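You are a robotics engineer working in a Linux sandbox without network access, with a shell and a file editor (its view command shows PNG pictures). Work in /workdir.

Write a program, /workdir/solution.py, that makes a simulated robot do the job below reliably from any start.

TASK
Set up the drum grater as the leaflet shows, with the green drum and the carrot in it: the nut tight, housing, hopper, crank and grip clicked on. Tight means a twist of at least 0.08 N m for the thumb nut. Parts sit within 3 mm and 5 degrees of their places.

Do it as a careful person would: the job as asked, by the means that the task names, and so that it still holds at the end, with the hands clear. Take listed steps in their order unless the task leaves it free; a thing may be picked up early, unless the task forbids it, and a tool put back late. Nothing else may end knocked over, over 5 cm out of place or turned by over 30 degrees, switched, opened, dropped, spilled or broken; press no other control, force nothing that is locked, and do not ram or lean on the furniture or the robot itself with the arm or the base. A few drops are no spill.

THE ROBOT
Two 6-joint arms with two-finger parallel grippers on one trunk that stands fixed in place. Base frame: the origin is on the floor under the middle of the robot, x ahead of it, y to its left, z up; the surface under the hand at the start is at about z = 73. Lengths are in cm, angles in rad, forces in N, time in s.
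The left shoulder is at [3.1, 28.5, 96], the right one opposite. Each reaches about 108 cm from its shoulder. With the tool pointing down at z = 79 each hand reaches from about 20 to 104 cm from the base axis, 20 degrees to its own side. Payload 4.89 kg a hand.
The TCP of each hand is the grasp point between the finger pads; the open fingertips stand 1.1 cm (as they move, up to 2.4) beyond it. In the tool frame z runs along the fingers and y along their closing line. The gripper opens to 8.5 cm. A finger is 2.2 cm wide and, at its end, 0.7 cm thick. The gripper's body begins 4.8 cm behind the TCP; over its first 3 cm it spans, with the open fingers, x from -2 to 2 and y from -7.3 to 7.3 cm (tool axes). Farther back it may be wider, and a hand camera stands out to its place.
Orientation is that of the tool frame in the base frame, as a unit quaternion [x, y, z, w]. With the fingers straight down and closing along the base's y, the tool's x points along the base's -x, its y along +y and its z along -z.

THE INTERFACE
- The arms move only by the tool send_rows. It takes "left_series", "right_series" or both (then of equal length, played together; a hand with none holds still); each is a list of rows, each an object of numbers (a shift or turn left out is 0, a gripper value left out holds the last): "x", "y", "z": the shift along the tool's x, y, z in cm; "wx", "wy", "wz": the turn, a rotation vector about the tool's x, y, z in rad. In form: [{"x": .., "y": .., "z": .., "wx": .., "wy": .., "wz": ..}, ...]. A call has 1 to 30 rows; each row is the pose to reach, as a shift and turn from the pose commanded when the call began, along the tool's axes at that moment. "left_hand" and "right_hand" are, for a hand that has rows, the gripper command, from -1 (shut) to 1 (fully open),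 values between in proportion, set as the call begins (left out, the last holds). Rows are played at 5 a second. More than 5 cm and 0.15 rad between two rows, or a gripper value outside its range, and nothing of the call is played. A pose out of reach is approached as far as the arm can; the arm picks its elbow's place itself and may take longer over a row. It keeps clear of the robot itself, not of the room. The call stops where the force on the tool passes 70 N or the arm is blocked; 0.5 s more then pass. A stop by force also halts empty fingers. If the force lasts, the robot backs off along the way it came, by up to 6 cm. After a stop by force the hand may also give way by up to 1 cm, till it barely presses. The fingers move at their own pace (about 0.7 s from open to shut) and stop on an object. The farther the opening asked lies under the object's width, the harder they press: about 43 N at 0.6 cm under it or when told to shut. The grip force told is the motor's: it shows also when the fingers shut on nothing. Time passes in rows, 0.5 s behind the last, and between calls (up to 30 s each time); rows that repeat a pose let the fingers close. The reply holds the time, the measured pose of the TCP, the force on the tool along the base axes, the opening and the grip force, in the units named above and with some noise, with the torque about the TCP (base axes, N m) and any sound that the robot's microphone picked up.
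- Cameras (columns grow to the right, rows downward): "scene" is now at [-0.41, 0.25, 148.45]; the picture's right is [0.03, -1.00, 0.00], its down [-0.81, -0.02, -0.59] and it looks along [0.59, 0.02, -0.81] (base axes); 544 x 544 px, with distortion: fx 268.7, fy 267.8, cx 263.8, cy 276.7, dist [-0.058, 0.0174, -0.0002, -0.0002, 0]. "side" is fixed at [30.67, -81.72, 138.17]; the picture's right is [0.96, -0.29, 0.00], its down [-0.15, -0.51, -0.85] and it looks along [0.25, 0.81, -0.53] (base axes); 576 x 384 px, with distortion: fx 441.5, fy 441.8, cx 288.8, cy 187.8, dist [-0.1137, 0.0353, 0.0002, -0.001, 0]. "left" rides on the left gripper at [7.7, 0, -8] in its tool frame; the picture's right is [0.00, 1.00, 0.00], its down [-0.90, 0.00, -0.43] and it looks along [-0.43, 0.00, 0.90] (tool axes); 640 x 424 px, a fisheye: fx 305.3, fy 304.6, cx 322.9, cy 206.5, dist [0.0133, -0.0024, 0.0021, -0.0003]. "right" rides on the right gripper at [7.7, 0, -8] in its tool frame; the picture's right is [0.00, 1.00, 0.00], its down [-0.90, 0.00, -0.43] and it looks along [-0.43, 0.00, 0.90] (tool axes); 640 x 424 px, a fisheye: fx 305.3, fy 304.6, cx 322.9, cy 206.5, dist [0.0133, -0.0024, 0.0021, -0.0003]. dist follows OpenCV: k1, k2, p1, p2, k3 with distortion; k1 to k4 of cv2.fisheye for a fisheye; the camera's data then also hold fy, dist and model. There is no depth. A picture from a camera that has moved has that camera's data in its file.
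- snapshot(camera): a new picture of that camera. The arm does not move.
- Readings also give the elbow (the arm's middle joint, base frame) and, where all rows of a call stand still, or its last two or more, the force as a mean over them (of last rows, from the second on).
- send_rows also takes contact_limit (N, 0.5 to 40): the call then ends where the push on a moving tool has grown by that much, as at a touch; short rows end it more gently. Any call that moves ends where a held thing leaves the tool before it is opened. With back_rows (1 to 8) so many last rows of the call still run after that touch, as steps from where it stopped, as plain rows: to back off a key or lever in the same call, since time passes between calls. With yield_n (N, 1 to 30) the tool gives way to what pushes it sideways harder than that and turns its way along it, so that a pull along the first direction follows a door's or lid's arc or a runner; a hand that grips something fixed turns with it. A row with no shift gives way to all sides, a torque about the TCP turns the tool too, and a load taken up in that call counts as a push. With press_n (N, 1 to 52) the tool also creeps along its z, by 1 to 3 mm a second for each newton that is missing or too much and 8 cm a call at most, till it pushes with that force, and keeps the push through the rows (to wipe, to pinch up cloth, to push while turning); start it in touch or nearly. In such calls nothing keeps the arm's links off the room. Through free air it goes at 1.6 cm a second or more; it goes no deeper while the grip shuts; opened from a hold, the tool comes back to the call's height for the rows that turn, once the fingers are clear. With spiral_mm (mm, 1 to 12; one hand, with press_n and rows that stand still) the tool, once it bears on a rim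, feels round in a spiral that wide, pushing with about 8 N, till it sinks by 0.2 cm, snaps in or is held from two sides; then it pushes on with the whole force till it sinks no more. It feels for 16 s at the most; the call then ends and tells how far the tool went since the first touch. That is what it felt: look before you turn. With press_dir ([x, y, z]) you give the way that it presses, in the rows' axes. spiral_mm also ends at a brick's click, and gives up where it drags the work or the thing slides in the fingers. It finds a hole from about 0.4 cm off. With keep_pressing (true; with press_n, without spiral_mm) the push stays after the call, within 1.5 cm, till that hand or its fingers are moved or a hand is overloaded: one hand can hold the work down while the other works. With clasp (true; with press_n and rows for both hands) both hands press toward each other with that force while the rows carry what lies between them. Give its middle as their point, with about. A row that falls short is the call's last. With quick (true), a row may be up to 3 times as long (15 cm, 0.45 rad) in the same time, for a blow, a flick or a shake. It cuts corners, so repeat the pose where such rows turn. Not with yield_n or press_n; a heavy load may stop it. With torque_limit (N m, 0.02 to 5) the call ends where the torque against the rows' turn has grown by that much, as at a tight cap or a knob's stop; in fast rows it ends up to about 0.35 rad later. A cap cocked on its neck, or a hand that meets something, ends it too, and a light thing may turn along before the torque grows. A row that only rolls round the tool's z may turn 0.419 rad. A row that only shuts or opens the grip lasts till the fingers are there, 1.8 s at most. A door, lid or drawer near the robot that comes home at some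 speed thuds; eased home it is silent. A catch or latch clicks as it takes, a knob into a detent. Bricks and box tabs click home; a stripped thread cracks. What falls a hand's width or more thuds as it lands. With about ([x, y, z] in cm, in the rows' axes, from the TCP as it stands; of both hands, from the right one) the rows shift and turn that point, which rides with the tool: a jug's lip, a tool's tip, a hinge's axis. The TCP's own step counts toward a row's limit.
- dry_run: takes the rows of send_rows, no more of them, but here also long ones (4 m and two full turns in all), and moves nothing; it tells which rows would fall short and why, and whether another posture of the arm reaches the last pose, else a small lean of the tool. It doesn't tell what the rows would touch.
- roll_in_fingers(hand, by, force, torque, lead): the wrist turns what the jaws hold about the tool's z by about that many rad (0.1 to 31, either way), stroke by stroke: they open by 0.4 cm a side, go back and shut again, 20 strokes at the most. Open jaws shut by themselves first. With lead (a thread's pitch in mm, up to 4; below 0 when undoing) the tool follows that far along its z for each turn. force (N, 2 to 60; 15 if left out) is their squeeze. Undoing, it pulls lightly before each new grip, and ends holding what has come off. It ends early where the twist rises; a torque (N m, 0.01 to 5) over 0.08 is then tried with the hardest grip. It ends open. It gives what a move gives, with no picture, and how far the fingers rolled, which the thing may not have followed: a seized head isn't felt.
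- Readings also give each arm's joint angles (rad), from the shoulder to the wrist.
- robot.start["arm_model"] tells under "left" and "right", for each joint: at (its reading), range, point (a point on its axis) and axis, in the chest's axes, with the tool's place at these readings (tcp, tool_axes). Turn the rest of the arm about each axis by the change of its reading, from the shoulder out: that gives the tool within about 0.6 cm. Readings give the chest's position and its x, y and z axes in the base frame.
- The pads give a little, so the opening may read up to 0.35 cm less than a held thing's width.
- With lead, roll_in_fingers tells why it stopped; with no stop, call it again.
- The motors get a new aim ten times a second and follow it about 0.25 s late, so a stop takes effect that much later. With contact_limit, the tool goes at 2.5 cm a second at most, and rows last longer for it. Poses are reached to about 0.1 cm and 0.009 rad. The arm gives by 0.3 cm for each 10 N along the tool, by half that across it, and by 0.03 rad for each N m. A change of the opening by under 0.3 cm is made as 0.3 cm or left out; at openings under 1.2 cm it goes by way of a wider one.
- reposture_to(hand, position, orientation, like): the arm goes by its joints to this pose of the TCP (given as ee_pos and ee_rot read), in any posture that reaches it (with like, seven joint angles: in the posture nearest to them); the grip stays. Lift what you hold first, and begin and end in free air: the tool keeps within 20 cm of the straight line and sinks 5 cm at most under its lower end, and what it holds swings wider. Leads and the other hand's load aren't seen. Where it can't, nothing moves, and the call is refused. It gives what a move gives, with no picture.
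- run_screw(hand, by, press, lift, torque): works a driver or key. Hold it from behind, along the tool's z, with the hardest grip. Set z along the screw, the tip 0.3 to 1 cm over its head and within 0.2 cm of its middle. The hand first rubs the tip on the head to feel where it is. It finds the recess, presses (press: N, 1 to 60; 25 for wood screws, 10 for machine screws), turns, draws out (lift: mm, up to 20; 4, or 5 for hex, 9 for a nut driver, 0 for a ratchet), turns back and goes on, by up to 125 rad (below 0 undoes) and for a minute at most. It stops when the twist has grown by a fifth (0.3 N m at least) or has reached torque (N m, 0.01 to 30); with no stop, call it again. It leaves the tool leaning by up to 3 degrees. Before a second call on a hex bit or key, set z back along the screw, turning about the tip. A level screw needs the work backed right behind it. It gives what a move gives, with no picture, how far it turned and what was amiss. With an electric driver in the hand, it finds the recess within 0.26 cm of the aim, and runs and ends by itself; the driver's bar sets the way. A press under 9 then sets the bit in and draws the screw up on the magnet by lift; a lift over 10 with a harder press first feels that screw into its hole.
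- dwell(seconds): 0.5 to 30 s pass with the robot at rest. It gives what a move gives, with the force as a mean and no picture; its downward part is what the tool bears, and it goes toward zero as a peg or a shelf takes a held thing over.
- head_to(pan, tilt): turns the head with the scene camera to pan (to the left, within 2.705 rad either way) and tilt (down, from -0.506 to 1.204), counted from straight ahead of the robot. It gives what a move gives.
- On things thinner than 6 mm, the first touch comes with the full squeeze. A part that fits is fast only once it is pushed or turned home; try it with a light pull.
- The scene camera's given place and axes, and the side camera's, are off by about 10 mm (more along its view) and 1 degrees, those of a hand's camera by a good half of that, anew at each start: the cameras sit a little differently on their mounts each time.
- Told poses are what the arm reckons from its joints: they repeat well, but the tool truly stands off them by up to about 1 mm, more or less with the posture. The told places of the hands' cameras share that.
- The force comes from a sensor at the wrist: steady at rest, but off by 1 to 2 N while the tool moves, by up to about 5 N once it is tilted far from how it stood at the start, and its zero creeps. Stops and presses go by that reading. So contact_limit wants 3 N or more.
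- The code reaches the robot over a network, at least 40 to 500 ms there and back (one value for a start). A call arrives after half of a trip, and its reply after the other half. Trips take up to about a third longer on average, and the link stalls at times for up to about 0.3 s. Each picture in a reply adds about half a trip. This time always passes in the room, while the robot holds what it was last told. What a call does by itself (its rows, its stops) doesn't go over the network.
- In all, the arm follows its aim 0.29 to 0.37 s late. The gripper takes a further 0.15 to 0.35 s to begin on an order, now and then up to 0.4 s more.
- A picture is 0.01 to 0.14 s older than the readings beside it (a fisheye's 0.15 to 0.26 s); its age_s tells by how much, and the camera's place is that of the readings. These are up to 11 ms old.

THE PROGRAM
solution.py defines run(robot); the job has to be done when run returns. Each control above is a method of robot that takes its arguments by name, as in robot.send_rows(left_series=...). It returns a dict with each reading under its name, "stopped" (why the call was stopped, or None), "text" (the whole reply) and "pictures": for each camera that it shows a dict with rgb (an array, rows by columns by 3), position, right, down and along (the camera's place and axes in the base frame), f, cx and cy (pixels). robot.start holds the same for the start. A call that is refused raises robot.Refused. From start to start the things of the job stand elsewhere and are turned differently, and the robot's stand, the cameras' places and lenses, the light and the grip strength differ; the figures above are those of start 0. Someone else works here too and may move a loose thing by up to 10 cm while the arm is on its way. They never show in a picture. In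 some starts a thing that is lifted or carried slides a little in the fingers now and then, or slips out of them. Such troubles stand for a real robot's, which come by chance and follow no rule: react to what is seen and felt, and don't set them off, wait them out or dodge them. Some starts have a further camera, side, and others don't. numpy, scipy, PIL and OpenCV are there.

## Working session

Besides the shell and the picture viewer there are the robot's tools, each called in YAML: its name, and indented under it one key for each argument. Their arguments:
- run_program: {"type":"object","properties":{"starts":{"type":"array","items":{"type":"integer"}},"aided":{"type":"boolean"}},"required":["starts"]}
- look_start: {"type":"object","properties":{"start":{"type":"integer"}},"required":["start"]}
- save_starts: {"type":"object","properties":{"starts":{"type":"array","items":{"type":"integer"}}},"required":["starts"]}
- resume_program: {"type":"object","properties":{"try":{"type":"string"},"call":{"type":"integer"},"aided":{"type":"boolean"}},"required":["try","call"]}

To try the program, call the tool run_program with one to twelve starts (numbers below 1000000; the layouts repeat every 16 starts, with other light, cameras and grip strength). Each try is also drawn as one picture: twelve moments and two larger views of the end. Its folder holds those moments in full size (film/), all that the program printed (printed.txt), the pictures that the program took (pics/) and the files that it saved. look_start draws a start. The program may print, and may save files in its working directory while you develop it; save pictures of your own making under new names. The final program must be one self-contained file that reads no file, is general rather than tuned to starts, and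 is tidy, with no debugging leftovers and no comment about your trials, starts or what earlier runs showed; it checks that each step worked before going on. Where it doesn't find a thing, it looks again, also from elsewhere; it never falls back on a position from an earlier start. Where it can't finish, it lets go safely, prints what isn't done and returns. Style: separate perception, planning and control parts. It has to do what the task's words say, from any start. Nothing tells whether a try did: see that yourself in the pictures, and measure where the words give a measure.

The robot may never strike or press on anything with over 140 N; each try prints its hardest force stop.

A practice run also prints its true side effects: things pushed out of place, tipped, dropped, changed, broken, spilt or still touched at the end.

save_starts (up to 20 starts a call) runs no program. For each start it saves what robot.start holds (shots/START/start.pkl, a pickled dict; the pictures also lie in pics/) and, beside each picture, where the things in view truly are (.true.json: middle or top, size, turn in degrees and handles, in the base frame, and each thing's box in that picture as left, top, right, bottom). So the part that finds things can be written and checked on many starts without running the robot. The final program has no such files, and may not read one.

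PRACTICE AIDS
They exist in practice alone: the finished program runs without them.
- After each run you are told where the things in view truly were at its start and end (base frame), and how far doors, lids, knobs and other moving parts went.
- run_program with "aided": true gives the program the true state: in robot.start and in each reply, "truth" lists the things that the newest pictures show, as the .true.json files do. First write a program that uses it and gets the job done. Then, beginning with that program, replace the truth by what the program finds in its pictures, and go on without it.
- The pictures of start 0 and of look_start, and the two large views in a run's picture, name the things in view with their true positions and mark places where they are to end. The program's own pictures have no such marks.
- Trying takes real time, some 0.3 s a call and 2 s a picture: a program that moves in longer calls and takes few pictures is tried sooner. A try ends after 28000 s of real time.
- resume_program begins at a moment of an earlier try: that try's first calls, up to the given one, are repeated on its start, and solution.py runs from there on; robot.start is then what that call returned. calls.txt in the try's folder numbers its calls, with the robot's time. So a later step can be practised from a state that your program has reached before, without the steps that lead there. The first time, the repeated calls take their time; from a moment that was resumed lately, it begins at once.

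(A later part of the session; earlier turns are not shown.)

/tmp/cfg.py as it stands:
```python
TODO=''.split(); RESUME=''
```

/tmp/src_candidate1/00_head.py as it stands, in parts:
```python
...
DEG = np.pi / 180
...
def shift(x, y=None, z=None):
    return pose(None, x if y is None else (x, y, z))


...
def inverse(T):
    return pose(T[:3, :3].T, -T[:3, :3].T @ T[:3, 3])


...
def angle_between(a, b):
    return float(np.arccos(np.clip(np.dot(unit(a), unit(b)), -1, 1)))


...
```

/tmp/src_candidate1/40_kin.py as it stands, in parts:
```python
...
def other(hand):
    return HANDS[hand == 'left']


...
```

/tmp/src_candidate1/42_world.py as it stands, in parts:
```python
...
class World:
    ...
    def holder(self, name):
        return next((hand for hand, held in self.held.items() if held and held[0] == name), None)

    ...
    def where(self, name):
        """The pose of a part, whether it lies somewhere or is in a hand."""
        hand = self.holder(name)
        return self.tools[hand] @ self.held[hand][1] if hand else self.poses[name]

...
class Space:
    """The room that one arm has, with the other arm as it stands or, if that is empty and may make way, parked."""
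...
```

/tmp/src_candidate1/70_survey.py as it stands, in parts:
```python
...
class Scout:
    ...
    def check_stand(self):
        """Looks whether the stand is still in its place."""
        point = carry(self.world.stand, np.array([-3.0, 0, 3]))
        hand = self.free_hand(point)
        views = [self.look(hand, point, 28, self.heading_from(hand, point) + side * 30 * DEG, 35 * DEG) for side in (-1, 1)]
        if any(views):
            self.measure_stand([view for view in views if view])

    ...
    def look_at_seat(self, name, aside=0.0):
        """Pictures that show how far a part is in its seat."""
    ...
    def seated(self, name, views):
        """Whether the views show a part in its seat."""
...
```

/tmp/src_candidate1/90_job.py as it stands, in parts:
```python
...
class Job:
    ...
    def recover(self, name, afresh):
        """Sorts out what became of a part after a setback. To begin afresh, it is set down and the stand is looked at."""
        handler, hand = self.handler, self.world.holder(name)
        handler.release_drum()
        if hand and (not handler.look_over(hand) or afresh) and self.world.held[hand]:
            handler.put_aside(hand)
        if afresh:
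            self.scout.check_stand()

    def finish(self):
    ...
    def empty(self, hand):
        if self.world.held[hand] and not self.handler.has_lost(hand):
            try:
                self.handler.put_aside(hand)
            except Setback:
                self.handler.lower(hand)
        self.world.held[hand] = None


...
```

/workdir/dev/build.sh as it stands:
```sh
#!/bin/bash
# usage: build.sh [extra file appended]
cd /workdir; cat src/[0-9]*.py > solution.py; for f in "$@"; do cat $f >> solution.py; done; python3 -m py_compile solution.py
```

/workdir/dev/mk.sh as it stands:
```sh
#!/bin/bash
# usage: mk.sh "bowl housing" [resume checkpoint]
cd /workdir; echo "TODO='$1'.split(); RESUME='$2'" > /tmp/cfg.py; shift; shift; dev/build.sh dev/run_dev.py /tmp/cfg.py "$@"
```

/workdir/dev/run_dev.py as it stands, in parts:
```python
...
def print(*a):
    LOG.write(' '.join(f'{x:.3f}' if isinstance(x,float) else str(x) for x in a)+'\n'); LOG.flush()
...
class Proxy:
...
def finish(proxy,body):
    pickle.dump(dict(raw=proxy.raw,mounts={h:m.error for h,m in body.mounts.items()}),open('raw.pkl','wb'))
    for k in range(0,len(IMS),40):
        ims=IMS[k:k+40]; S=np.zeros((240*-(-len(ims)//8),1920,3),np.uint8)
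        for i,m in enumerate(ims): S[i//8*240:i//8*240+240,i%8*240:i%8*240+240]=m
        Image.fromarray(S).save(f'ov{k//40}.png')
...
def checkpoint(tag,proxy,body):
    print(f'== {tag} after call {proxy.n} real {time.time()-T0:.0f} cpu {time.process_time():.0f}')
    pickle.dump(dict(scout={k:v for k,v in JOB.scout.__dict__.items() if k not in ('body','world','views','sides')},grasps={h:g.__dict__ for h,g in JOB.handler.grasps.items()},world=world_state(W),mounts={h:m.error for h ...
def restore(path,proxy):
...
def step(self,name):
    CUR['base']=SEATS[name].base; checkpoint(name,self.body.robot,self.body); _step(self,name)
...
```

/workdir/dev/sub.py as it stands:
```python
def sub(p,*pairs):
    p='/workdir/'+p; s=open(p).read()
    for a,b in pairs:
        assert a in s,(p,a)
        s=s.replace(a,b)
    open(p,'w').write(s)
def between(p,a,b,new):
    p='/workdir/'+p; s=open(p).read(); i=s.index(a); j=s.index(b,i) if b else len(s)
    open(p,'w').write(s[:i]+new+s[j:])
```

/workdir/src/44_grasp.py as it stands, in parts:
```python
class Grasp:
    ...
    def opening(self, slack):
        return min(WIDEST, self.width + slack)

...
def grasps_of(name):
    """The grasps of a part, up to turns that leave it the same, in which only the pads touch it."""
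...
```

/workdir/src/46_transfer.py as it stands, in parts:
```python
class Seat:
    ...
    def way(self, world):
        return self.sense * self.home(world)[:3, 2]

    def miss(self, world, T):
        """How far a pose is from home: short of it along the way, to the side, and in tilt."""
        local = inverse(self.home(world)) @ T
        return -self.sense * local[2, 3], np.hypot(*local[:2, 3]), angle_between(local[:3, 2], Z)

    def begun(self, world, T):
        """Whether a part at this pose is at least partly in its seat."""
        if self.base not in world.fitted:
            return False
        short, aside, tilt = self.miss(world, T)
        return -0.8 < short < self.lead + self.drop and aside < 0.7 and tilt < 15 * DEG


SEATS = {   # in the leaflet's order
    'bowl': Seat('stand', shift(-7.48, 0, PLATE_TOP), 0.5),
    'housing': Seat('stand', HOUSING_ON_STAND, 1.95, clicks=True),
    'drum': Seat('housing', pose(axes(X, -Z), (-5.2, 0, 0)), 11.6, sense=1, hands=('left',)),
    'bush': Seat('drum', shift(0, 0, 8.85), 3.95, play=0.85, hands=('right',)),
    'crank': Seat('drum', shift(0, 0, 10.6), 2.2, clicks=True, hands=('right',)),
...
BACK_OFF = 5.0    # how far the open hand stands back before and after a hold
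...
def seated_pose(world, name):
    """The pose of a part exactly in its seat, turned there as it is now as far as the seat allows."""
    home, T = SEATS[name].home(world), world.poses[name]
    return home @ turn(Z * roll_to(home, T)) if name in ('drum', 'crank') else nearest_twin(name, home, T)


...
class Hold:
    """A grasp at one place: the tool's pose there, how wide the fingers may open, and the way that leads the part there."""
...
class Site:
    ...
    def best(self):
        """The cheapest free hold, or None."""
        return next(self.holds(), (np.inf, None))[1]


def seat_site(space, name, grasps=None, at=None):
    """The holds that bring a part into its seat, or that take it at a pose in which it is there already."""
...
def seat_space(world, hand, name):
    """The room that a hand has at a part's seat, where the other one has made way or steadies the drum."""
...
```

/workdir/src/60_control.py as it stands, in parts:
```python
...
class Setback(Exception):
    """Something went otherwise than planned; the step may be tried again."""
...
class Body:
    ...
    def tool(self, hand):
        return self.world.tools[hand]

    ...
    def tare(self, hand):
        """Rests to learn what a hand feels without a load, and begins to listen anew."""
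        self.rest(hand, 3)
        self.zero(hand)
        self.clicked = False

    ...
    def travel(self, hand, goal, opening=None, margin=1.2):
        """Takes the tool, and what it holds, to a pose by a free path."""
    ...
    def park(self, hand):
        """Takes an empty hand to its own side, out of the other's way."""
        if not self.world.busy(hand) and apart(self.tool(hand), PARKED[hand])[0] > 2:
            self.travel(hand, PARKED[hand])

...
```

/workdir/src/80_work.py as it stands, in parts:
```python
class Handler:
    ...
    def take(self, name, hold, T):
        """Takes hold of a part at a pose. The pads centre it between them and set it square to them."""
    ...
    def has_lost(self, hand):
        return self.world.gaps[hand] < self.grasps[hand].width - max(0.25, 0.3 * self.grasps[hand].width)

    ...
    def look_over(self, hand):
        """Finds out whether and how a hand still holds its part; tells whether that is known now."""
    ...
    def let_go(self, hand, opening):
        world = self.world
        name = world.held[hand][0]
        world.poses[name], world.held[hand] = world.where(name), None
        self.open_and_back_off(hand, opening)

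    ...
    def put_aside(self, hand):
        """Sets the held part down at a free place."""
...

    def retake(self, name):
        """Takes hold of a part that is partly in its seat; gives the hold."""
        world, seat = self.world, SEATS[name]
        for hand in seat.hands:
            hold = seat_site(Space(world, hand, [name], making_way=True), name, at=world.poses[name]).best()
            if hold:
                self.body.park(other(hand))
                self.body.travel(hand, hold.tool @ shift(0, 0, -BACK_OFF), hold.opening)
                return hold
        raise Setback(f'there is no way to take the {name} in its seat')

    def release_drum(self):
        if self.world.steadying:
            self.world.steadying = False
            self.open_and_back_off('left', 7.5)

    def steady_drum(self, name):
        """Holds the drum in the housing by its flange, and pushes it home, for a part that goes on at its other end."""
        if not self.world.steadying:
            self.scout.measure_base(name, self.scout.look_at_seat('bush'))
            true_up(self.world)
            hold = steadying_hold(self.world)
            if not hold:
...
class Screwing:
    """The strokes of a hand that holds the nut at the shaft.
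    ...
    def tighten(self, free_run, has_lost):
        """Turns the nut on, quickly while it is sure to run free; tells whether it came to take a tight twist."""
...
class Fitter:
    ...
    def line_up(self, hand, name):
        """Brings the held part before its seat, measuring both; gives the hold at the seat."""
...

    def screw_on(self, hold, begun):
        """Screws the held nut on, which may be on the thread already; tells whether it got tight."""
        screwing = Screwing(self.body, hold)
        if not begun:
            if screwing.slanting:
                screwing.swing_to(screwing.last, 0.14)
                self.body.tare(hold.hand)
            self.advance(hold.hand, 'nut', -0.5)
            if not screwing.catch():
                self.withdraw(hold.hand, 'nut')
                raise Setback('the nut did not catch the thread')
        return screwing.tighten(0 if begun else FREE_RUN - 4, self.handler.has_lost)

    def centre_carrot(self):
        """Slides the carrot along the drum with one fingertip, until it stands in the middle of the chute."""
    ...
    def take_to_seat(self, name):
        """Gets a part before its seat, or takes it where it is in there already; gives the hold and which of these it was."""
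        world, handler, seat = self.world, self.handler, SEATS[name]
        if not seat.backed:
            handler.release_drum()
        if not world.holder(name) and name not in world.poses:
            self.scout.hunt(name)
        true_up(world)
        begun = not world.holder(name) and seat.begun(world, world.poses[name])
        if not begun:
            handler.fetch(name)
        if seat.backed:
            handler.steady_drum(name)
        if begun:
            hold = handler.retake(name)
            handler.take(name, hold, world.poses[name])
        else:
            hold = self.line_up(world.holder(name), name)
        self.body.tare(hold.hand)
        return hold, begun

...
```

```bash
cd /workdir; sed -n 52,56p src/12_parts.py; cat > /tmp/e.py <<'EOF'
exec(open('/workdir/dev/sub.py').read())
sub('src/80_work.py',
('''    def retake(self, name):
        """Takes hold of a part that is partly in its seat; gives the hold."""
        world, seat = self.world, SEATS[name]
        for hand in seat.hands:
            hold = seat_site(Space(world, hand, [name], making_way=True), name, at=world.poses[name]).best()
            if hold:
                self.body.park(other(hand))
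                self.body.travel(hand, hold.tool @ shift(0, 0, -BACK_OFF), hold.opening)
                return hold
        raise Setback(f'there is no way to take the {name} in its seat')
''','''    def retake(self, name):
        """Takes hold of a part that is partly in its seat; gives the hold."""
        world, seat = self.world, SEATS[name]
        if name == 'nut':   # the thread keeps it in line
            world.poses[name] = shift(-seat.way(world) * seat.miss(world, world.poses[name])[0]) @ seated_pose(world, name)
        for hand in seat.hands:
            hold = seat_site(Space(world, hand, [name], making_way=True), name, at=world.poses[name]).best()
            if hold:
                self.body.park(other(hand))
                self.body.travel(hand, hold.tool @ shift(0, 0, -BACK_OFF), hold.opening)
                self.take(name, hold, world.poses[name])
                return hold
        raise Setback(f'there is no way to take the {name} in its seat')

    def leave_in_seat(self, name):
        """Lets go of a held part if it is in its seat, where it may be fast; tells whether it was."""
        hand = self.world.holder(name)
        if not hand or not SEATS[name].begun(self.world, self.world.where(name)):
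            return False
        self.let_go(hand, self.grasps[hand].opening(1.0))
        return True
'''),
('''        if begun:
            hold = handler.retake(name)
            handler.take(name, hold, world.poses[name])
        else:
            hold = self.line_up(world.holder(name), name)
''','''        hold = handler.retake(name) if begun else self.line_up(world.holder(name), name)
'''),
('''                raise Setback('the nut did not catch the thread')
''','''                raise Setback('the nut did not catch the thread')
            if 1.5 * DEG < angle_between(self.body.tool(hold.hand)[:3, 2], screwing.axis) < SLANTING_GRASP:
                screwing = self.square_up(hold)
'''),
('''    def screw_on(self, hold, begun):
''','''    def square_up(self, hold):
        """Takes the nut on the thread anew, for a hand that holds it askew."""
        self.handler.let_go(hold.hand, hold.opening)
        hold = self.handler.retake('nut')
        self.body.tare(hold.hand)
        return Screwing(self.body, hold)

    def screw_on(self, hold, begun):
'''))
sub('src/90_job.py',
('''        handler, hand = self.handler, self.world.holder(name)
        handler.release_drum()
        if hand and (not handler.look_over(hand) or afresh) and self.world.held[hand]:
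            handler.put_aside(hand)
        if afresh:
            self.scout.check_stand()
''','''        world, handler, scout = self.world, self.handler, self.scout
        left_in_seat = handler.leave_in_seat(name)
        handler.release_drum()
        hand = world.holder(name)
        if hand and (not handler.look_over(hand) or afresh) and world.held[hand]:
            handler.put_aside(hand)
        if afresh:
            scout.check_stand()
        if left_in_seat:
            scout.seated(name, scout.look_at_seat(name))
'''),
('''        if self.world.held[hand] and not self.handler.has_lost(hand):
''','''        held = self.world.held[hand]
        if held and not self.handler.has_lost(hand) and not self.handler.leave_in_seat(held[0]):
'''))
EOF
python3 /tmp/e.py; grep -h "picked nut" -A0 runs/02[6-9]_start*/log.txt runs/030*/log.txt 2>/dev/null | sort | uniq -c; grep -h "swing" runs/053_start60/log.txt | head -5; grep -n "tilt > 5" src/*.py
```

```text
    'nut': Shape([Solid([(0, 1.2), (0.4, 1.2), (0.4, 0), (1.36, 0), (1.42, 0.22), (1.42, 0.93), (1.3, 1.56),
                         (0, 1.75)], RED)], 0.2, ROUND),
    'grip': Shape([Solid([(0, 2.2), (0.45, 2.2), (0.54, 0), (0.83, 0), (1.03, 0.3), (1.02, 1.8), (1.1, 2.88),
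                          (0.69, 3.52), (0, 3.52)], BLACK)], 0.2, ROUND),
    'hopper': Shape([Solid([(2.14, 2.14, 0), (2.34, 2.34, 0), (2.34, 2.34, 1.3), (2.9, 2.9, 3.57), (2.64, 2.64, 3.57),
     16  picked nut right tilt 0 w 2.840 open 5.040
      2  picked nut right tilt 60 w 2.840 open 5.040
     17 --
   swing -0.00 -> 0.10 step 0.14 of -1.5..4.1 off [-0.01 -0.    0.66] [-0.003 -0.001  0.   ] q [-0.12  0.84  1.53  0.82  0.12 -1.07]
   swing 0.10 -> 4.10 step 0.14 of -1.5..4.1 off [-0.01 -0.    0.66] [-0.002  0.     0.   ] q [-0.12  0.84  1.53  0.82  0.12 -0.97]
   swing 4.10 -> -1.50 step 0.4 of -1.5..4.1 off [-0.01 -0.03  0.84] [ 0.001 -0.    -0.   ] q [-0.12  0.85  1.51  0.74  0.12  2.97]
   swing -1.50 -> 4.10 step 0.4 of -1.5..4.1 off [-0.02  0.01  0.83] [-0.     0.005 -0.   ] q [-0.12  0.83  1.53  0.82  0.12 -2.57]
   swing 4.10 -> -1.50 step 0.4 of -1.5..4.1 off [-0.01  0.04  0.95] [ 0.003  0.002 -0.   ] q [-0.12  0.84  1.52  0.76  0.11  2.98]
src/46_transfer.py:149:        site.cost += (np.array([2.0 * (g.tilt > 5) for g in site.grasps]) + 0.8 / (reach + 0.01) - 0.8)[:, None]
src/80_work.py:244:        self.body, self.hand, self.opening, self.slanting = body, hold.hand, hold.opening, hold.grasp.tilt > 5
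```

```bash
cd /workdir; cat > /tmp/e.py <<'EOF'
exec(open('/workdir/dev/sub.py').read())
sub('src/80_work.py',
('''            if 1.5 * DEG < angle_between(self.body.tool(hold.hand)[:3, 2], screwing.axis) < SLANTING_GRASP:
                screwing = self.square_up(hold)
''','''            screwing = self.square_up(hold) or screwing
'''),
('''        """Takes the nut on the thread anew, for a hand that holds it askew."""
        self.handler.let_go(hold.hand, hold.opening)
        hold = self.handler.retake('nut')
        self.body.tare(hold.hand)
        return Screwing(self.body, hold)
''','''        """Takes the nut on the thread anew if the hand is askew to it and need not be; gives the new strokes, or None."""
        body, world, hand = self.body, self.world, hold.hand
        if angle_between(body.tool(hand)[:3, 2], SEATS['nut'].way(world)) < 1.5 * DEG:
            return None
        best = seat_site(seat_space(world, hand, 'nut'), 'nut').best()
        if not best or best.grasp.tilt > 5:
            return None
        self.handler.let_go(hand, hold.opening)
        hold = self.handler.retake('nut')
        body.tare(hand)
        return Screwing(body, hold)
'''))
EOF
python3 /tmp/e.py; grep -n "nut" runs/052_start59/printed.txt; sed -n 225,300p runs/052_start59/calls.txt | cut -c1-150; grep -n "^==" runs/053_start59/log.txt runs/053_start60/log.txt
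```

```text
2:nut: the nut has slid in the fingers
3:nut: a move was refused: row 1 steps farther than a row can; nothing moved
4:nut: the arm fell short
5:nut: the fingers missed the drum
6:nut: the fingers missed the drum
7:nut: stopped in row 13 (right hand): the force on the tool passed its limit at 73 N (the readings are from after the stop); the commanded pose is now the measured one
8:nut: the fingers missed the drum
9:nut: the fingers missed the drum
10:nut: the housing has come undone
11:nut: the housing has come undone
12:nut: the housing has come undone
13:nut: the housing has come undone
14:nut: the housing has come undone
15:nut: the housing has come undone
16:Stopped: the nut could not be fitted.
17:Not done: nut, grip, hopper, carrot, pusher.
225 483.1 s send_rows
226 484.8 s send_rows
227 486.4 s send_rows
228 488.3 s send_rows
229 492.9 s send_rows
230 493.1 s snapshot
231 496.3 s send_rows
232 496.6 s snapshot
233 501.8 s send_rows
234 502.1 s snapshot
235 505.9 s send_rows
236 506.2 s snapshot
237 508.2 s send_rows
238 508.5 s snapshot
239 509.9 s send_rows
240 512.5 s send_rows
241 514.4 s send_rows
242 517.0 s send_rows
243 517.3 s snapshot
244 519.1 s send_rows
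245 524.4 s send_rows
246 524.6 s snapshot
247 526.5 s send_rows
248 528.4 s send_rows
249 529.9 s send_rows
250 534.6 s send_rows
251 539.3 s send_rows
252 542.8 s send_rows
253 543.2 s snapshot
254 543.6 s snapshot
255 547.9 s send_rows
256 551.3 s send_rows
257 551.6 s snapshot
258 554.7 s send_rows
259 555.0 s snapshot
260 560.3 s send_rows
261 561.6 s send_rows
262 564.4 s send_rows
263 567.7 s send_rows
264 569.3 s send_rows
265 575.8 s send_rows
266 576.0 s snapshot
267 578.1 s send_rows
268 578.4 s snapshot
269 580.3 s send_rows
270 581.8 s send_rows
271 584.2 s send_rows
272 585.8 s send_rows
273 592.6 s send_rows
274 594.3 s send_rows
275 595.9 s send_rows
276 597.6 s send_rows
277 600.1 s send_rows
278 602.6 s send_rows
279 607.0 s send_rows
280 608.8 s send_rows
281 612.9 s send_rows
282 614.8 s send_rows
283 619.4 s send_rows
284 621.4 s send_rows
285 625.6 s send_rows
286 627.6 s send_rows
287 632.3 s send_rows
288 634.4 s send_rows
289 638.7 s send_rows
290 641.0 s send_rows
291 645.9 s send_rows
292 648.0 s send_rows
293 654.8 s send_rows
294 658.1 s send_rows
295 660.6 s send_rows
296 664.9 s send_rows
297 666.9 s send_rows
298 668.0 s send_rows
299 670.2 s send_rows
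300 672.2 s send_rows
runs/053_start59/log.txt:38:== bowl after call 37 real 92 cpu 31
runs/053_start59/log.txt:60:== rec51 after call 51 real 129 cpu 32
runs/053_start59/log.txt:91:== housing after call 70 real 167 cpu 33
runs/053_start59/log.txt:158:== drum after call 118 real 289 cpu 39
runs/053_start59/log.txt:203:== bush after call 146 real 360 cpu 43
runs/053_start59/log.txt:250:== crank after call 173 real 452 cpu 47
runs/053_start59/log.txt:317:== nut after call 217 real 629 cpu 50
runs/053_start59/log.txt:430:== grip after call 290 real 965 cpu 53
runs/053_start59/log.txt:500:== hopper after call 332 real 1091 cpu 58
runs/053_start59/log.txt:509:== rec338 after call 338 real 1102 cpu 59
runs/053_start59/log.txt:515:== rec342 after call 342 real 1108 cpu 60
runs/053_start60/log.txt:37:== bowl after call 36 real 87 cpu 30
runs/053_start60/log.txt:76:== housing after call 61 real 141 cpu 32
runs/053_start60/log.txt:138:== drum after call 105 real 249 cpu 37
runs/053_start60/log.txt:198:== bush after call 145 real 347 cpu 42
runs/053_start60/log.txt:252:== crank after call 179 real 467 cpu 46
runs/053_start60/log.txt:317:== nut after call 221 real 637 cpu 50
runs/053_start60/log.txt:416:== grip after call 285 real 941 cpu 53
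runs/053_start60/log.txt:484:== hopper after call 325 real 1062 cpu 59
runs/053_start60/log.txt:529:== carrot after call 352 real 1107 cpu 62
runs/053_start60/log.txt:573:== pusher after call 379 real 1160 cpu 69
runs/053_start60/log.txt:635:== end after call 418 real 1235 cpu 78
```

```bash
cd /workdir; cat > /tmp/x.py <<'EOF'

def run(robot):
    global T0
    proxy=Proxy(robot); T0=time.time()
    try:
        job=restore('/workdir/runs/053_start59/ck_grip.pkl',proxy); w,body=job.world,job.body; h='right'
        seat=SEATS['nut']; axis=seat.way(w)
        w.fitted.remove('nut'); T=shift(-axis*0.35)@w.poses.pop('nut'); w.steadying=True
        w.held={'left':None,'right':('nut',inverse(body.tool(h))@T)}; job.scout.gripped[h]=w.held[h][1]
        g=grasps_of('nut')[0]; job.handler.grasps[h]=g
        print('gaps',w.gaps,'askew',angle_between(body.tool(h)[:3,2],axis)/DEG, 'held',w.held[h][1].round(2))
        if MODE=='A':
            s=job.fitter.square_up(Hold(h,g,body.tool(h),4.44,T)); print('squared',s is not None)
            print('TIGHT',s.tighten(0,job.handler.has_lost))
        else:
            job.recover('nut',False); job.step('nut')
        checkpoint('end',proxy,JOB.body)
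    except Exception:
        print(traceback.format_exc()); _print(traceback.format_exc()[-400:])
    finally:
        finish(proxy,JOB.body); _print('real',round(time.time()-T0),'cpu',round(time.process_time()))
MODE='B'
EOF
dev/mk.sh "" "" /tmp/x.py
```

```text
(no output)
```

resume_program:
  try: "052_start59"
  call: 294

```text
start 59: the program ran to its end; ended at 806 s after 59 calls; force stops 0; side effects: gr drum is still touched; picture: runs/055_start59/film.png
truly, at the start (base frame, cm): catch bowl middle [81.4, 32.6, 76.2], turned -134.0 degrees; green grating drum middle [69.9, 29.6, 78.2], turned 118.0 degrees; white bush middle [56.6, -7.6, 75.0], turned 94.0 degrees; carrot piece middle [95.0, -2.7, 74.4], turned 88.0 degrees; wooden pusher middle [72.1, 17.4, 78.4], turned -45.0 degrees; grater housing middle [90.8, -8.9, 76.8], turned 119.0 degrees; grater crank middle [71.9, -28.1, 76.4], turned -90.0 degrees; thumb nut middle [64.9, -33.1, 75.1], turned 143.0 degrees; black crank grip middle [64.8, -27.1, 75.3], turned 71.0 degrees; grater hopper middle [87.6, -27.8, 76.0], turned -174.0 degrees; yellow grating drum middle [60.4, 29.6, 78.2], turned 169.0 degrees; grey parts board middle [71.9, 3.0, 74.9], turned -90.0 degrees; grater stand middle [76.4, 2.5, 78.6], turned -90.0 degrees
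truly, at the end (base frame, cm): catch bowl middle [76.4, 5.4, 77.8], turned -152.0 degrees; green grating drum middle [76.4, -2.7, 86.3], turned -166.0 degrees; white bush middle [76.4, -6.1, 86.4], turned 1.0 degrees; carrot piece middle [95.0, -2.7, 74.4], turned 88.0 degrees; wooden pusher middle [72.1, 17.4, 78.4], turned -45.0 degrees; grater housing middle [76.4, -1.8, 88.0], turned -89.0 degrees; grater crank middle [76.4, -8.4, 83.2], turned -165.0 degrees; thumb nut middle [76.4, -9.1, 86.3], turned 0.0 degrees; black crank grip middle [64.8, -27.1, 75.3], turned 71.0 degrees; grater hopper middle [87.6, -27.8, 76.0], turned -174.0 degrees; grater stand middle [76.4, 2.4, 78.6], turned -90.0 degrees; grey parts board middle [71.9, 3.0, 74.9], turned -90.0 degrees; yellow grating drum middle [60.4, 29.6, 78.2], turned 171.0 degrees; grater leaflet middle [105.6, 26.7, 86.3], turned -93.0 degrees
real 169 cpu 4
```

```bash
cd /workdir; cut -c1-210 runs/055_start59/log.txt; sed -i "s/^MODE='B'/MODE='A'/" /tmp/x.py; dev/mk.sh "" "" /tmp/x.py
```

```text
gaps {'left': 5.64, 'right': 2.75} askew 2.708 held [[ 0.95  0.32 -0.04  0.25]
 [ 0.32 -0.95  0.02  0.13]
 [-0.03 -0.04 -1.    2.13]
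 [ 0.    0.    0.    1.  ]]
== rec290 after call 290 real 0 cpu 1
  #291 t660  r2 right_hand=-0.1 F [-3.4 -0.4 -0.7] M [-0.03  0.16 -0.09] gap 3.810 P [ 8.71  0.16 12.2 ] LF [-0.4  0.3  0.2] [-0.02 -0.15  0.03] LP [-5.97  0.02 12.79]  
  #292 t662  r5  F [-3.7 -0.6 -0.4] M [-0.05  0.14 -0.11] gap 3.810 P    
  #293 t664  l2 left_hand=0.76 F [-1.4 -0.2  0.3] M [ 0.04 -0.2   0.02] gap 7.560 P [-5.97  0.02 12.79]   
  #294 t666  l5  F [-0.9  0.3 -0.3] M [-0.05 -0.14 -0.01] gap 7.560 P    
  #295 t671  l19  F [-1.3  0.4  0.1] M [-0.03 -0.21  0.01] gap 7.560 P    
  #296 t678  r30  F [-3.7 -0.6 -0.8] M [-0.05  0.18 -0.11] gap 3.810 P    
  #297 t685  r30  F [-1.1  1.6  1.3] M [-0.05 -0.16  0.22] gap 3.810 P    
  #298 t689  r18  F [-0.7 -0.8 -0.6] M [ 0.15 -0.09 -0.03] gap 3.810 P    
  #299 pic right
  #300 t693  r10  F [-1.3 -0.1 -0.6] M [ 0.02 -0.08 -0.04] gap 3.810 P    
  #301 pic right
 stand stand im0 q 0.68 moved [-0.    0.01  0.02] [ 0. -0.  0.] at [0.1  0.02 0.02]
 fitted housing im0 q 0.71 moved [ 0.02 -0.01  0.02] [0.  0.1 0. ] at [-0.41 -0.   12.23]
 fitted drum im0 q 0.00 moved [0. 0. 0.] [0. 0. 0.] at [-5.61 -0.02 12.24]
 seated nut im0 q 0.78 moved [-0.16  0.06  0.05] [0.  0.2 0.4] at [ 6.43  0.03 12.18]
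 SEATED nut True [0.24 0.04 0.46]
== nut after call 301 real 23 cpu 1
  #302 t696  r10  F [-0.7 -0.6 -1.6] M [ 0.2  -0.06 -0.05] gap 3.810 P    
  #303 pic right
  #304 t700  r10  F [-1.4 -0.2 -0.8] M [ 0.04 -0.1  -0.04] gap 3.810 P    
  #305 pic right
 stand stand im2 q 0.67 moved [ 0.01 -0.01  0.  ] [ 0. -0. -0.] at [0.1  0.01 0.03]
 fitted housing im2 q 0.70 moved [-0.  0.  0.] [0.1 0.  0.1] at [-0.41 -0.01 12.23]
 fitted drum im2 q 0.18 moved [0. 0. 0.] [0. 0. 0.] at [-5.61 -0.02 12.22]
  #306 t706  r15  F [-0.5  0.6 -0.7] M [-0.09 -0.05  0.02] gap 3.810 P    
  #307 t710  l19 left_hand=0.73 F [-1.2 -0.1 -0.1] M [-0.01 -0.2   0.03] gap 7.290 P [-5.95  0.13 17.65]   
  #308 t712  l2  F [-0.7  0.7  0.1] M [-0.11 -0.13  0.01] gap 7.290 P    
  #309 t713  l2  F [-1.   0.2  0.5] M [-0.04 -0.17  0.02] gap 7.290 P    
  #310 t715  l9 contact_limit=8 F [-0.9  0.3  0.5] M [-0.03 -0.16  0.01] gap 7.290 P [-5.8   0.   12.83]   
  #311 t719  l10 yield_n=2 left_hand=-1.0 F [-0.7  0.5  0.6] M [-0.07 -0.13  0.02] gap 5.640 P [-5.81  0.   12.84]   
  #312 t720  l4  F [-1.4  0.4  0.6] M [-0.06 -0.15 -0.01] gap 5.640 P [-5.71  0.03 12.86]   
  #313 t722  l4  F [-0.6  0.7  0.4] M [-0.09 -0.01  0.02] gap 5.640 P [-5.71  0.02 12.91]   
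  #314 t724  l4  F [-2.9  0.   0.2] M [-0.05  0.    0.07] gap 5.640 P [-5.7   0.04 12.9 ]   
  #315 t728  r17 right_hand=0.04 F [-3.2 -1.   0.3] M [-0.01 -0.   -0.14] gap 4.400 P [13.94 -0.11 12.26] LF [-3.5  0.3  0.3] [-0.07 -0.07  0.08] LP [-5.7   0.04 12.89]  
  #316 t729  r2  F [-3.2 -0.1 -0.2] M [ 0.    0.07 -0.01] gap 4.400 P    
  #317 t732  r9 contact_limit=8 F [-3.3 -0.6 -0.5] M [ 0.    0.13 -0.08] gap 4.400 P [ 9.08  0.08 12.24] LF [-3.9  0.   0.2] [-0.04 -0.04  0.08] LP [-5.7   0.04 12.88]  
  #318 t735  r10 yield_n=2 right_hand=-1.0 F [-2.7 -0.3 -0.3] M [ 0.    0.1  -0.03] gap 2.810 P [ 9.09  0.09 12.25] LF [-3.9  0.3  0.3] [-0.04 -0.05  0.1 ] LP [-5.69  0.04 12.89]  
  #319 t737  r3  F [-2.6 -0.3 -0.3] M [-0.01  0.09 -0.03] gap 2.810 P    
   swing 0.00 -> 3.50 step 0.14 of -2.1..3.5 off [0. 0. 0.] [-0. -0. -0.] q [-0.1   1.03  1.11  0.59  0.1  -0.54]
  #320 t743  r25 torque_limit=0.2 F [-2.7  1.7 -0.2] M [-0.02 -0.11 -0.1 ] gap 2.810 P [ 9.02 -0.06 12.28] LF [-7.  -2.1  1.4] [-0.1  -0.31 -0.27] LP [-5.74 -0.02 12.93]  
  #321 t744  r1 right_hand=0.04 F [-2.8 -0.6 -0.9] M [-0.03  0.19 -0.09] gap 4.480 P [ 9.01 -0.18 12.28] LF [-4.3 -0.1  0.1] [-0.09 -0.06  0.11] LP [-5.7   0.01 12.89]  
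   swing 3.51 -> -2.10 step 0.4 of -2.1..3.5 off [-0.02  0.07  0.08] [ 0.005 -0.003  0.   ] q [-0.1   1.04  1.11  0.54  0.09  2.92]
  #322 t748  r15 quick=True F [-3.5 -0.3 -0.6] M [-0.02  0.15 -0.05] gap 4.480 P [ 9.07 -0.02 12.4 ] LF [-4.1  0.2  0.1] [-0.01 -0.02  0.1 ] LP [-5.68  0.02 12.86]  
  #323 t750  r3 right_hand=-1.0 F [-2.7  1.6 -0.5] M [ 0.    0.1  -0.13] gap 2.810 P [ 9.07  0.02 12.33] LF [-5.1 -0.5  0.2] [-0.09 -0.08 -0.1 ] LP [-5.7   0.   12.86]  
   swing -2.10 -> 3.50 step 0.14 of -2.1..3.5 off [-0.04 -0.08  0.02] [ 0.002 -0.001 -0.   ] q [-0.1   1.03  1.13  0.61  0.09 -2.63]
  #324 t757  r30 torque_limit=0.2 F [-2.7  0.4  0.4] M [-0.02  0.13 -0.06] gap 2.810 P [ 8.97 -0.07 12.21] LF [-4.7 -1.2  0.2] [-0.03 -0.04 -0.02] LP [-5.69 -0.02 12.86]  
  #325 t760  r11 torque_limit=0.2 F [-3.4  2.6  0. ] M [-0.02  0.09 -0.28] gap 2.810 P [ 8.95 -0.04 12.25] LF [-4.  -1.3  0. ] [-0.04  0.09 -0.11] LP [-5.69 -0.02 12.85]  
  #326 t761  r1 right_hand=0.04 F [-3.2 -0.3 -1.1] M [-0.03  0.18 -0.05] gap 4.480 P [ 8.93 -0.15 12.23] LF [-4.5 -0.6  0.4] [-0.06 -0.08  0.09] LP [-5.67 -0.01 12.84]  
   swing 3.51 -> -2.10 step 0.4 of -2.1..3.5 off [0.03 0.05 0.16] [-0.002 -0.001  0.   ] q [-0.09  1.03  1.11  0.57  0.09  2.95]
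  #327 t765  r15 quick=True F [-3.1 -0.1 -0.1] M [-0.02  0.05 -0.02] gap 4.480 P [ 8.93 -0.07 12.32] LF [-4.   0.3  0.4] [-0.05 -0.05  0.1 ] LP [-5.67  0.02 12.85]  
  #328 t767  r3 right_hand=-1.0 F [-3.   1.6 -0.2] M [-0.01  0.05 -0.16] gap 2.810 P [ 8.98  0.02 12.28] LF [-5.2 -0.5  0.2] [-0.1  -0.1  -0.13] LP [-5.69  0.   12.86]  
   swing -2.11 -> 3.50 step 0.14 of -2.1..3.5 off [-0.   -0.1   0.11] [ 0.002 -0.001 -0.   ] q [-0.09  1.03  1.12  0.59  0.09 -2.64]
  #329 t772  r30 torque_limit=0.2 F [-3.1  0.6  1. ] M [-0.18  0.13 -0.07] gap 2.750 P [ 8.94  0.06 12.25] LF [-1.8  0.3 -0.1] [ 0.08 -0.07 -0.  ] LP [-5.67 -0.01 12.84] stopped in row 19 (right hand): the torq
   swing 0.34 -> 0.38 step 0.02 of -2.1..3.5 off [ 0.04 -0.02  0.15] [ 0.  0. -0.] q [-0.09  1.04  1.11  0.58  0.1  -0.2 ]
  #330 t773  r2  F [-3.5  0.2  3.4] M [ 0.13  0.21 -0.01] gap 2.750 P    
  #331 t775  r4  F [-3.1  0.3  2.5] M [ 0.1   0.19 -0.07] gap 2.750 P [ 8.94  0.06 12.25]   
   swing 0.37 -> 0.41 step 0.02 of -2.1..3.5 off [ 0.04 -0.02  0.15] [ 0.002  0.    -0.   ] q [-0.09  1.04  1.11  0.58  0.1  -0.18]
  #332 t776  r2  F [-3.6 -0.4  2.7] M [ 0.17  0.18 -0.07] gap 2.750 P    
  #333 t778  r4  F [-3.5 -0.2  2.4] M [ 0.16  0.19 -0.07] gap 2.750 P [ 8.93  0.07 12.24]   
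   swing 0.40 -> 0.44 step 0.02 of -2.1..3.5 off [ 0.03 -0.01  0.16] [ 0.001  0.001 -0.   ] q [-0.09  1.04  1.11  0.58  0.1  -0.14]
  #334 t779  r2  F [-3.  -0.1  2.8] M [ 0.13  0.12 -0.11] gap 2.750 P    
  #335 t781  r4  F [-3.1  0.5  2.2] M [ 0.13  0.18 -0.08] gap 2.750 P [ 8.93  0.03 12.18]   
   swing 0.45 -> 0.49 step 0.02 of -2.1..3.5 off [-0.02 -0.06  0.16] [ 0.  0. -0.] q [-0.09  1.04  1.11  0.59  0.1  -0.09]
  #336 t782  r2  F [-2.9 -2.6  0. ] M [ 0.17  0.03 -0.02] gap 2.750 P    
  #337 t784  r4  F [-2.8 -2.8  0. ] M [ 0.16 -0.   -0.02] gap 2.750 P [ 8.95  0.14 12.16]   
   swing 0.48 -> 0.52 step 0.02 of -2.1..3.5 off [-0.05  0.06  0.14] [ 0.005 -0.003  0.   ] q [-0.09  1.03  1.12  0.62  0.1  -0.03]
  #338 t785  r3  F [-3.1 -1.4 -0.4] M [ 0.15  0.12 -0.08] gap 2.750 P    
  #339 t787  r4  F [-2.8 -1.2 -0.5] M [ 0.15  0.12 -0.04] gap 2.750 P [ 8.94  0.06 12.18]   
   swing 0.53 -> 0.57 step 0.02 of -2.1..3.5 off [-0.02 -0.02  0.15] [-0.006 -0.     0.   ] q [-0.09  1.03  1.12  0.6   0.09 -0.01]
  #340 t788  r3  F [-3.5 -1.5  0. ] M [ 0.22  0.09 -0.03] gap 2.750 P    
  #341 t790  r4  F [-3.  -1.5  0.1] M [ 0.22  0.04 -0.05] gap 2.750 P [ 8.94  0.05 12.21]   
  #342 t791  r1 right_hand=0.04 F [-3.4 -0.6  0.2] M [-0.03  0.02 -0.09] gap 4.430 P [ 8.94  0.06 12.2 ] LF [-1.   0.8  0.4] [-0.05 -0.08  0.08] LP [-5.68 -0.02 12.84]  
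  #343 t793  r4  F [-3.2 -0.5 -0.2] M [-0.03  0.08 -0.08] gap 4.430 P [ 8.94  0.06 12.2 ]   
 SCREWED True short 0.080
  #344 t794  r2 right_hand=0.04 F [-3.3 -0.7  0. ] M [-0.02  0.05 -0.1 ] gap 4.430 P [ 8.94  0.06 12.2 ] LF [-1.1  0.9  0.2] [-0.06 -0.11  0.08] LP [-5.68 -0.02 12.84]  
  #345 t796  r5  F [-3.7 -0.1 -0.8] M [-0.03  0.15 -0.02] gap 4.430 P    
  #346 t802  r26  F [-0.9 -0.9 -1.4] M [ 0.23 -0.08 -0.05] gap 4.400 P    
  #347 pic right
  #348 t806  r10  F [-1.4 -0.6 -0.5] M [ 0.08 -0.1  -0.07] gap 4.430 P    
  #349 pic right
 stand stand im3 q 0.65 moved [-0.01  0.01 -0.02] [-0. -0.  0.] at [0.09 0.02 0.  ]
 fitted housing im3 q 0.66 moved [-0.01  0.01 -0.  ] [ 0.  -0.   0.1] at [-0.43  0.02 12.2 ]
 fitted drum im3 q 0.00 moved [0. 0. 0.] [0. 0. 0.] at [-5.63  0.01 12.18]
 seated nut im4 q 0.76 moved [-0.01 -0.06 -0.08] [-0.  -0.6 -0.3] at [ 6.27  0.01 12.16]
 SEATED nut True [0.1  0.07 0.71]
== end after call 349 real 169 cpu 4
```

resume_program:
  try: "052_start59"
  call: 294

```text
start 59: the program ran to its end; ended at 725 s after 25 calls; force stops 0; side effects: gr drum is still touched; picture: runs/056_start59/film.png
truly, at the start (base frame, cm): catch bowl middle [81.4, 32.6, 76.2], turned -134.0 degrees; green grating drum middle [69.9, 29.6, 78.2], turned 118.0 degrees; white bush middle [56.6, -7.6, 75.0], turned 94.0 degrees; carrot piece middle [95.0, -2.7, 74.4], turned 88.0 degrees; wooden pusher middle [72.1, 17.4, 78.4], turned -45.0 degrees; grater housing middle [90.8, -8.9, 76.8], turned 119.0 degrees; grater crank middle [71.9, -28.1, 76.4], turned -90.0 degrees; thumb nut middle [64.9, -33.1, 75.1], turned 143.0 degrees; black crank grip middle [64.8, -27.1, 75.3], turned 71.0 degrees; grater hopper middle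 [87.6, -27.8, 76.0], turned -174.0 degrees; yellow grating drum middle [60.4, 29.6, 78.2], turned 169.0 degrees; grey parts board middle [71.9, 3.0, 74.9], turned -90.0 degrees; grater stand middle [76.4, 2.5, 78.6], turned -90.0 degrees
truly, at the end (base frame, cm): catch bowl middle [76.4, 5.4, 77.8], turned -152.0 degrees; green grating drum middle [76.4, -2.6, 86.3], turned 89.0 degrees; white bush middle [76.4, -6.1, 86.3], turned 0.0 degrees; carrot piece middle [95.0, -2.7, 74.4], turned 88.0 degrees; wooden pusher middle [72.1, 17.4, 78.4], turned -45.0 degrees; grater housing middle [76.4, -1.8, 88.0], turned -89.0 degrees; grater crank middle [76.4, -8.2, 83.2], turned 79.0 degrees; thumb nut middle [76.4, -9.0, 86.3], turned 0.0 degrees; black crank grip middle [64.8, -27.1, 75.3], turned 71.0 degrees; grater hopper middle [87.6, -27.8, 76.0], turned -174.0 degrees; grater stand middle [76.4, 2.5, 78.6], turned -90.0 degrees; grey parts board middle [71.9, 3.0, 74.9], turned -90.0 degrees; yellow grating drum middle [60.4, 29.6, 78.2], turned 171.0 degrees; grater leaflet middle [105.6, 26.7, 86.3], turned -93.0 degrees
real 96 cpu 1
```

```bash
cd /workdir; cut -c1-200 runs/056_start59/log.txt
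```

```text
gaps {'left': 5.64, 'right': 2.75} askew 2.708 held [[ 0.95  0.32 -0.04  0.25]
 [ 0.32 -0.95  0.02  0.13]
 [-0.03 -0.04 -1.    2.13]
 [ 0.    0.    0.    1.  ]]
  #291 t661  r2 right_hand=0.04 F [-3.3 -0.4 -0.8] M [-0.04  0.17 -0.08] gap 4.400 P [ 8.71  0.16 12.2 ] LF [-0.8  0.7 -0. ] [-0.06 -0.21  0.04] LP [-5.96  0.02 12.79]  
  #292 t663  r5  F [-4.  -0.7 -0.4] M [-0.05  0.14 -0.13] gap 4.400 P    
  #293 t667  r16 right_hand=0.04 F [-3.5 -0.5 -0.1] M [-0.02  0.06 -0.07] gap 4.400 P [14.46 -0.07 12.24] LF [-0.3  0.7 -0.3] [-0.08 -0.12  0.04] LP [-5.96  0.02 12.79]  
  #294 t668  r2  F [-3.4 -0.3 -0.2] M [-0.03  0.07 -0.05] gap 4.400 P    
  #295 t670  r2  F [-2.8 -0.9 -0.5] M [-0.01  0.11 -0.12] gap 4.400 P    
  #296 t672  r9 contact_limit=8 F [-3.1  0.1 -0.3] M [-0.01  0.11 -0.  ] gap 4.400 P [ 9.28 -0.04 12.17] LF [-0.9  0.8  0.1] [-0.1  -0.17  0.04] LP [-5.96  0.02 12.79]  
  #297 t676  r10 yield_n=2 right_hand=-1.0 F [-2.6 -0.4 -0.3] M [-0.01  0.05 -0.  ] gap 2.810 P [ 9.3  -0.01 12.2 ] LF [-1.1  0.5  0.5] [-0.06 -0.17  0.03] LP [-5.97  0.02 12.78]  
  #298 t677  r3  F [-2.8 -0.4 -0.3] M [-0.01  0.07 -0.02] gap 2.810 P    
squared True
   swing -0.00 -> 1.00 step 0.14 of -4.6..1.0 off [0. 0. 0.] [0. 0. 0.] q [-0.1   1.06  1.07  0.47  0.1   1.98]
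  #299 t680  r8 torque_limit=0.2 F [-3.6  1.1  4.9] M [ 0.    0.1  -0.09] gap 2.810 P [ 9.3   0.01 12.23] LF [-0.4  0.7  0.9] [-0.05 -0.06  0.  ] LP [-5.96  0.02 12.82]  
  #300 t682  r1 right_hand=0.04 F [-3.  -0.4 -0.1] M [-0.02  0.06 -0.06] gap 4.480 P [ 9.3   0.03 12.24] LF [-1.   0.1  0.1] [-0.02 -0.17  0.03] LP [-5.97  0.01 12.78]  
   swing 1.00 -> -4.60 step 0.4 of -4.6..1.0 off [-0.04 -0.02  0.  ] [-0.006 -0.001  0.   ] q [-0.1   1.06  1.07  0.49  0.1   3.  ]
  #301 t686  r14 quick=True F [-3.6 -0.4 -0.3] M [-0.01  0.1  -0.06] gap 4.480 P [ 9.28 -0.   12.09] LF [-1.3  0.7  0.1] [-0.05 -0.2   0.05] LP [-5.97  0.01 12.78]  
  #302 t688  r3 right_hand=-1.0 F [-3.2 -0.4 -0.3] M [-0.02  0.1  -0.07] gap 2.810 P [ 9.28  0.01 12.1 ] LF [-1.3  0.4  0.2] [-0.06 -0.19  0.01] LP [-5.97  0.02 12.78]  
   swing -4.60 -> 1.00 step 0.14 of -4.6..1.0 off [ 0.07 -0.04  0.02] [ 0.007 -0.005 -0.   ] q [-0.1   1.04  1.11  0.55  0.09 -2.56]
  #303 t695  r30 torque_limit=0.2 F [-4.4  3.1  0.4] M [-0.02  0.34  0.02] gap 2.810 P [ 9.25 -0.01 12.19] LF [-0.2 -0.4  0.1] [-0.01 -0.3  -0.18] LP [-5.94  0.   12.75]  
  #304 t698  r11 torque_limit=0.2 F [-3.5  0.3 -0.2] M [-0.01  0.12 -0.12] gap 2.750 P [ 9.17  0.01 12.17] LF [-1.3 -0.7  0.3] [-0.03 -0.19 -0.02] LP [-5.98 -0.01 12.76]  
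  #305 t699  r1 right_hand=0.04 F [-3.5 -0.4 -0.5] M [-0.03  0.13 -0.06] gap 4.480 P [ 9.19  0.01 12.17] LF [-1.4  0.5  0.3] [-0.07 -0.16  0.02] LP [-5.97  0.02 12.75]  
   swing 1.00 -> -4.60 step 0.4 of -4.6..1.0 off [0.03 0.   0.11] [-0.006  0.005  0.   ] q [-0.1   1.04  1.1   0.56  0.1   3.06]
  #306 t703  r14 quick=True F [-3.4  0.1 -0.5] M [-0.04  0.09  0.01] gap 4.480 P [ 9.15  0.01 12.15] LF [-1.   0.3  0.1] [-0.07 -0.14 -0.01] LP [-5.96  0.02 12.74]  
  #307 t705  r3 right_hand=-1.0 F [-2.5  0.  -0.7] M [-0.04  0.13 -0.04] gap 2.750 P [ 9.17  0.01 12.18] LF [-1.5  0.1  0.3] [-0.05 -0.15  0.  ] LP [-5.97  0.01 12.75]  
   swing -4.60 -> 1.00 step 0.14 of -4.6..1.0 off [0.01 0.01 0.13] [ 0.004 -0.002 -0.   ] q [-0.1   1.04  1.11  0.55  0.09 -2.56]
  #308 t712  r30 torque_limit=0.2 F [-2.8  0.3 -0.7] M [-0.01  0.14 -0.02] gap 2.750 P [ 9.08  0.05 12.22] LF [-1.2 -0.5  0.3] [ 0.02 -0.25 -0.02] LP [-5.97  0.01 12.75]  
  #309 t715  r11 torque_limit=0.2 F [-3.7  0.1  0.3] M [-0.17  0.16 -0.03] gap 2.750 P [ 9.05 -0.09 12.24] LF [-0.8  0.1  0.5] [ 0.06 -0.19 -0.01] LP [-5.96  0.   12.76] stopped in row 8 (right hand):
   swing 0.44 -> 0.48 step 0.02 of -4.6..1.0 off [-0.08  0.05  0.25] [ 0.005 -0.002 -0.   ] q [-0.1   1.07  1.04  0.4   0.1   2.37]
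  #310 t716  r2  F [-3.9 -0.4  2.3] M [ 0.13  0.22 -0.09] gap 2.750 P    
  #311 t718  r4  F [-3.9 -0.5  2.9] M [ 0.11  0.2  -0.11] gap 2.750 P [ 9.04 -0.05 12.23]   
   swing 0.47 -> 0.51 step 0.02 of -4.6..1.0 off [-0.05  0.03  0.26] [-0.002  0.001  0.   ] q [-0.1   1.06  1.08  0.48  0.1   2.46]
  #312 t719  r3  F [-3.1 -2.6  3.7] M [ 0.37  0.14 -0.05] gap 2.730 P    
  #313 t721  r4  F [-3.2 -2.6  3.3] M [ 0.35  0.19 -0.06] gap 2.730 P [ 9.05  0.02 12.2 ]   
  #314 t723  r1 right_hand=0.04 F [-3.2 -0.5 -0.7] M [-0.03  0.13 -0.08] gap 4.400 P [ 9.04  0.01 12.21] LF [-0.9  0.9 -0.1] [-0.03 -0.13  0.06] LP [-5.97  0.   12.75]  
  #315 t724  r4  F [-3.5 -0.7 -0.7] M [-0.02  0.14 -0.09] gap 4.400 P [ 9.04  0.02 12.21]   
TIGHT True
== end after call 315 real 96 cpu 1
```

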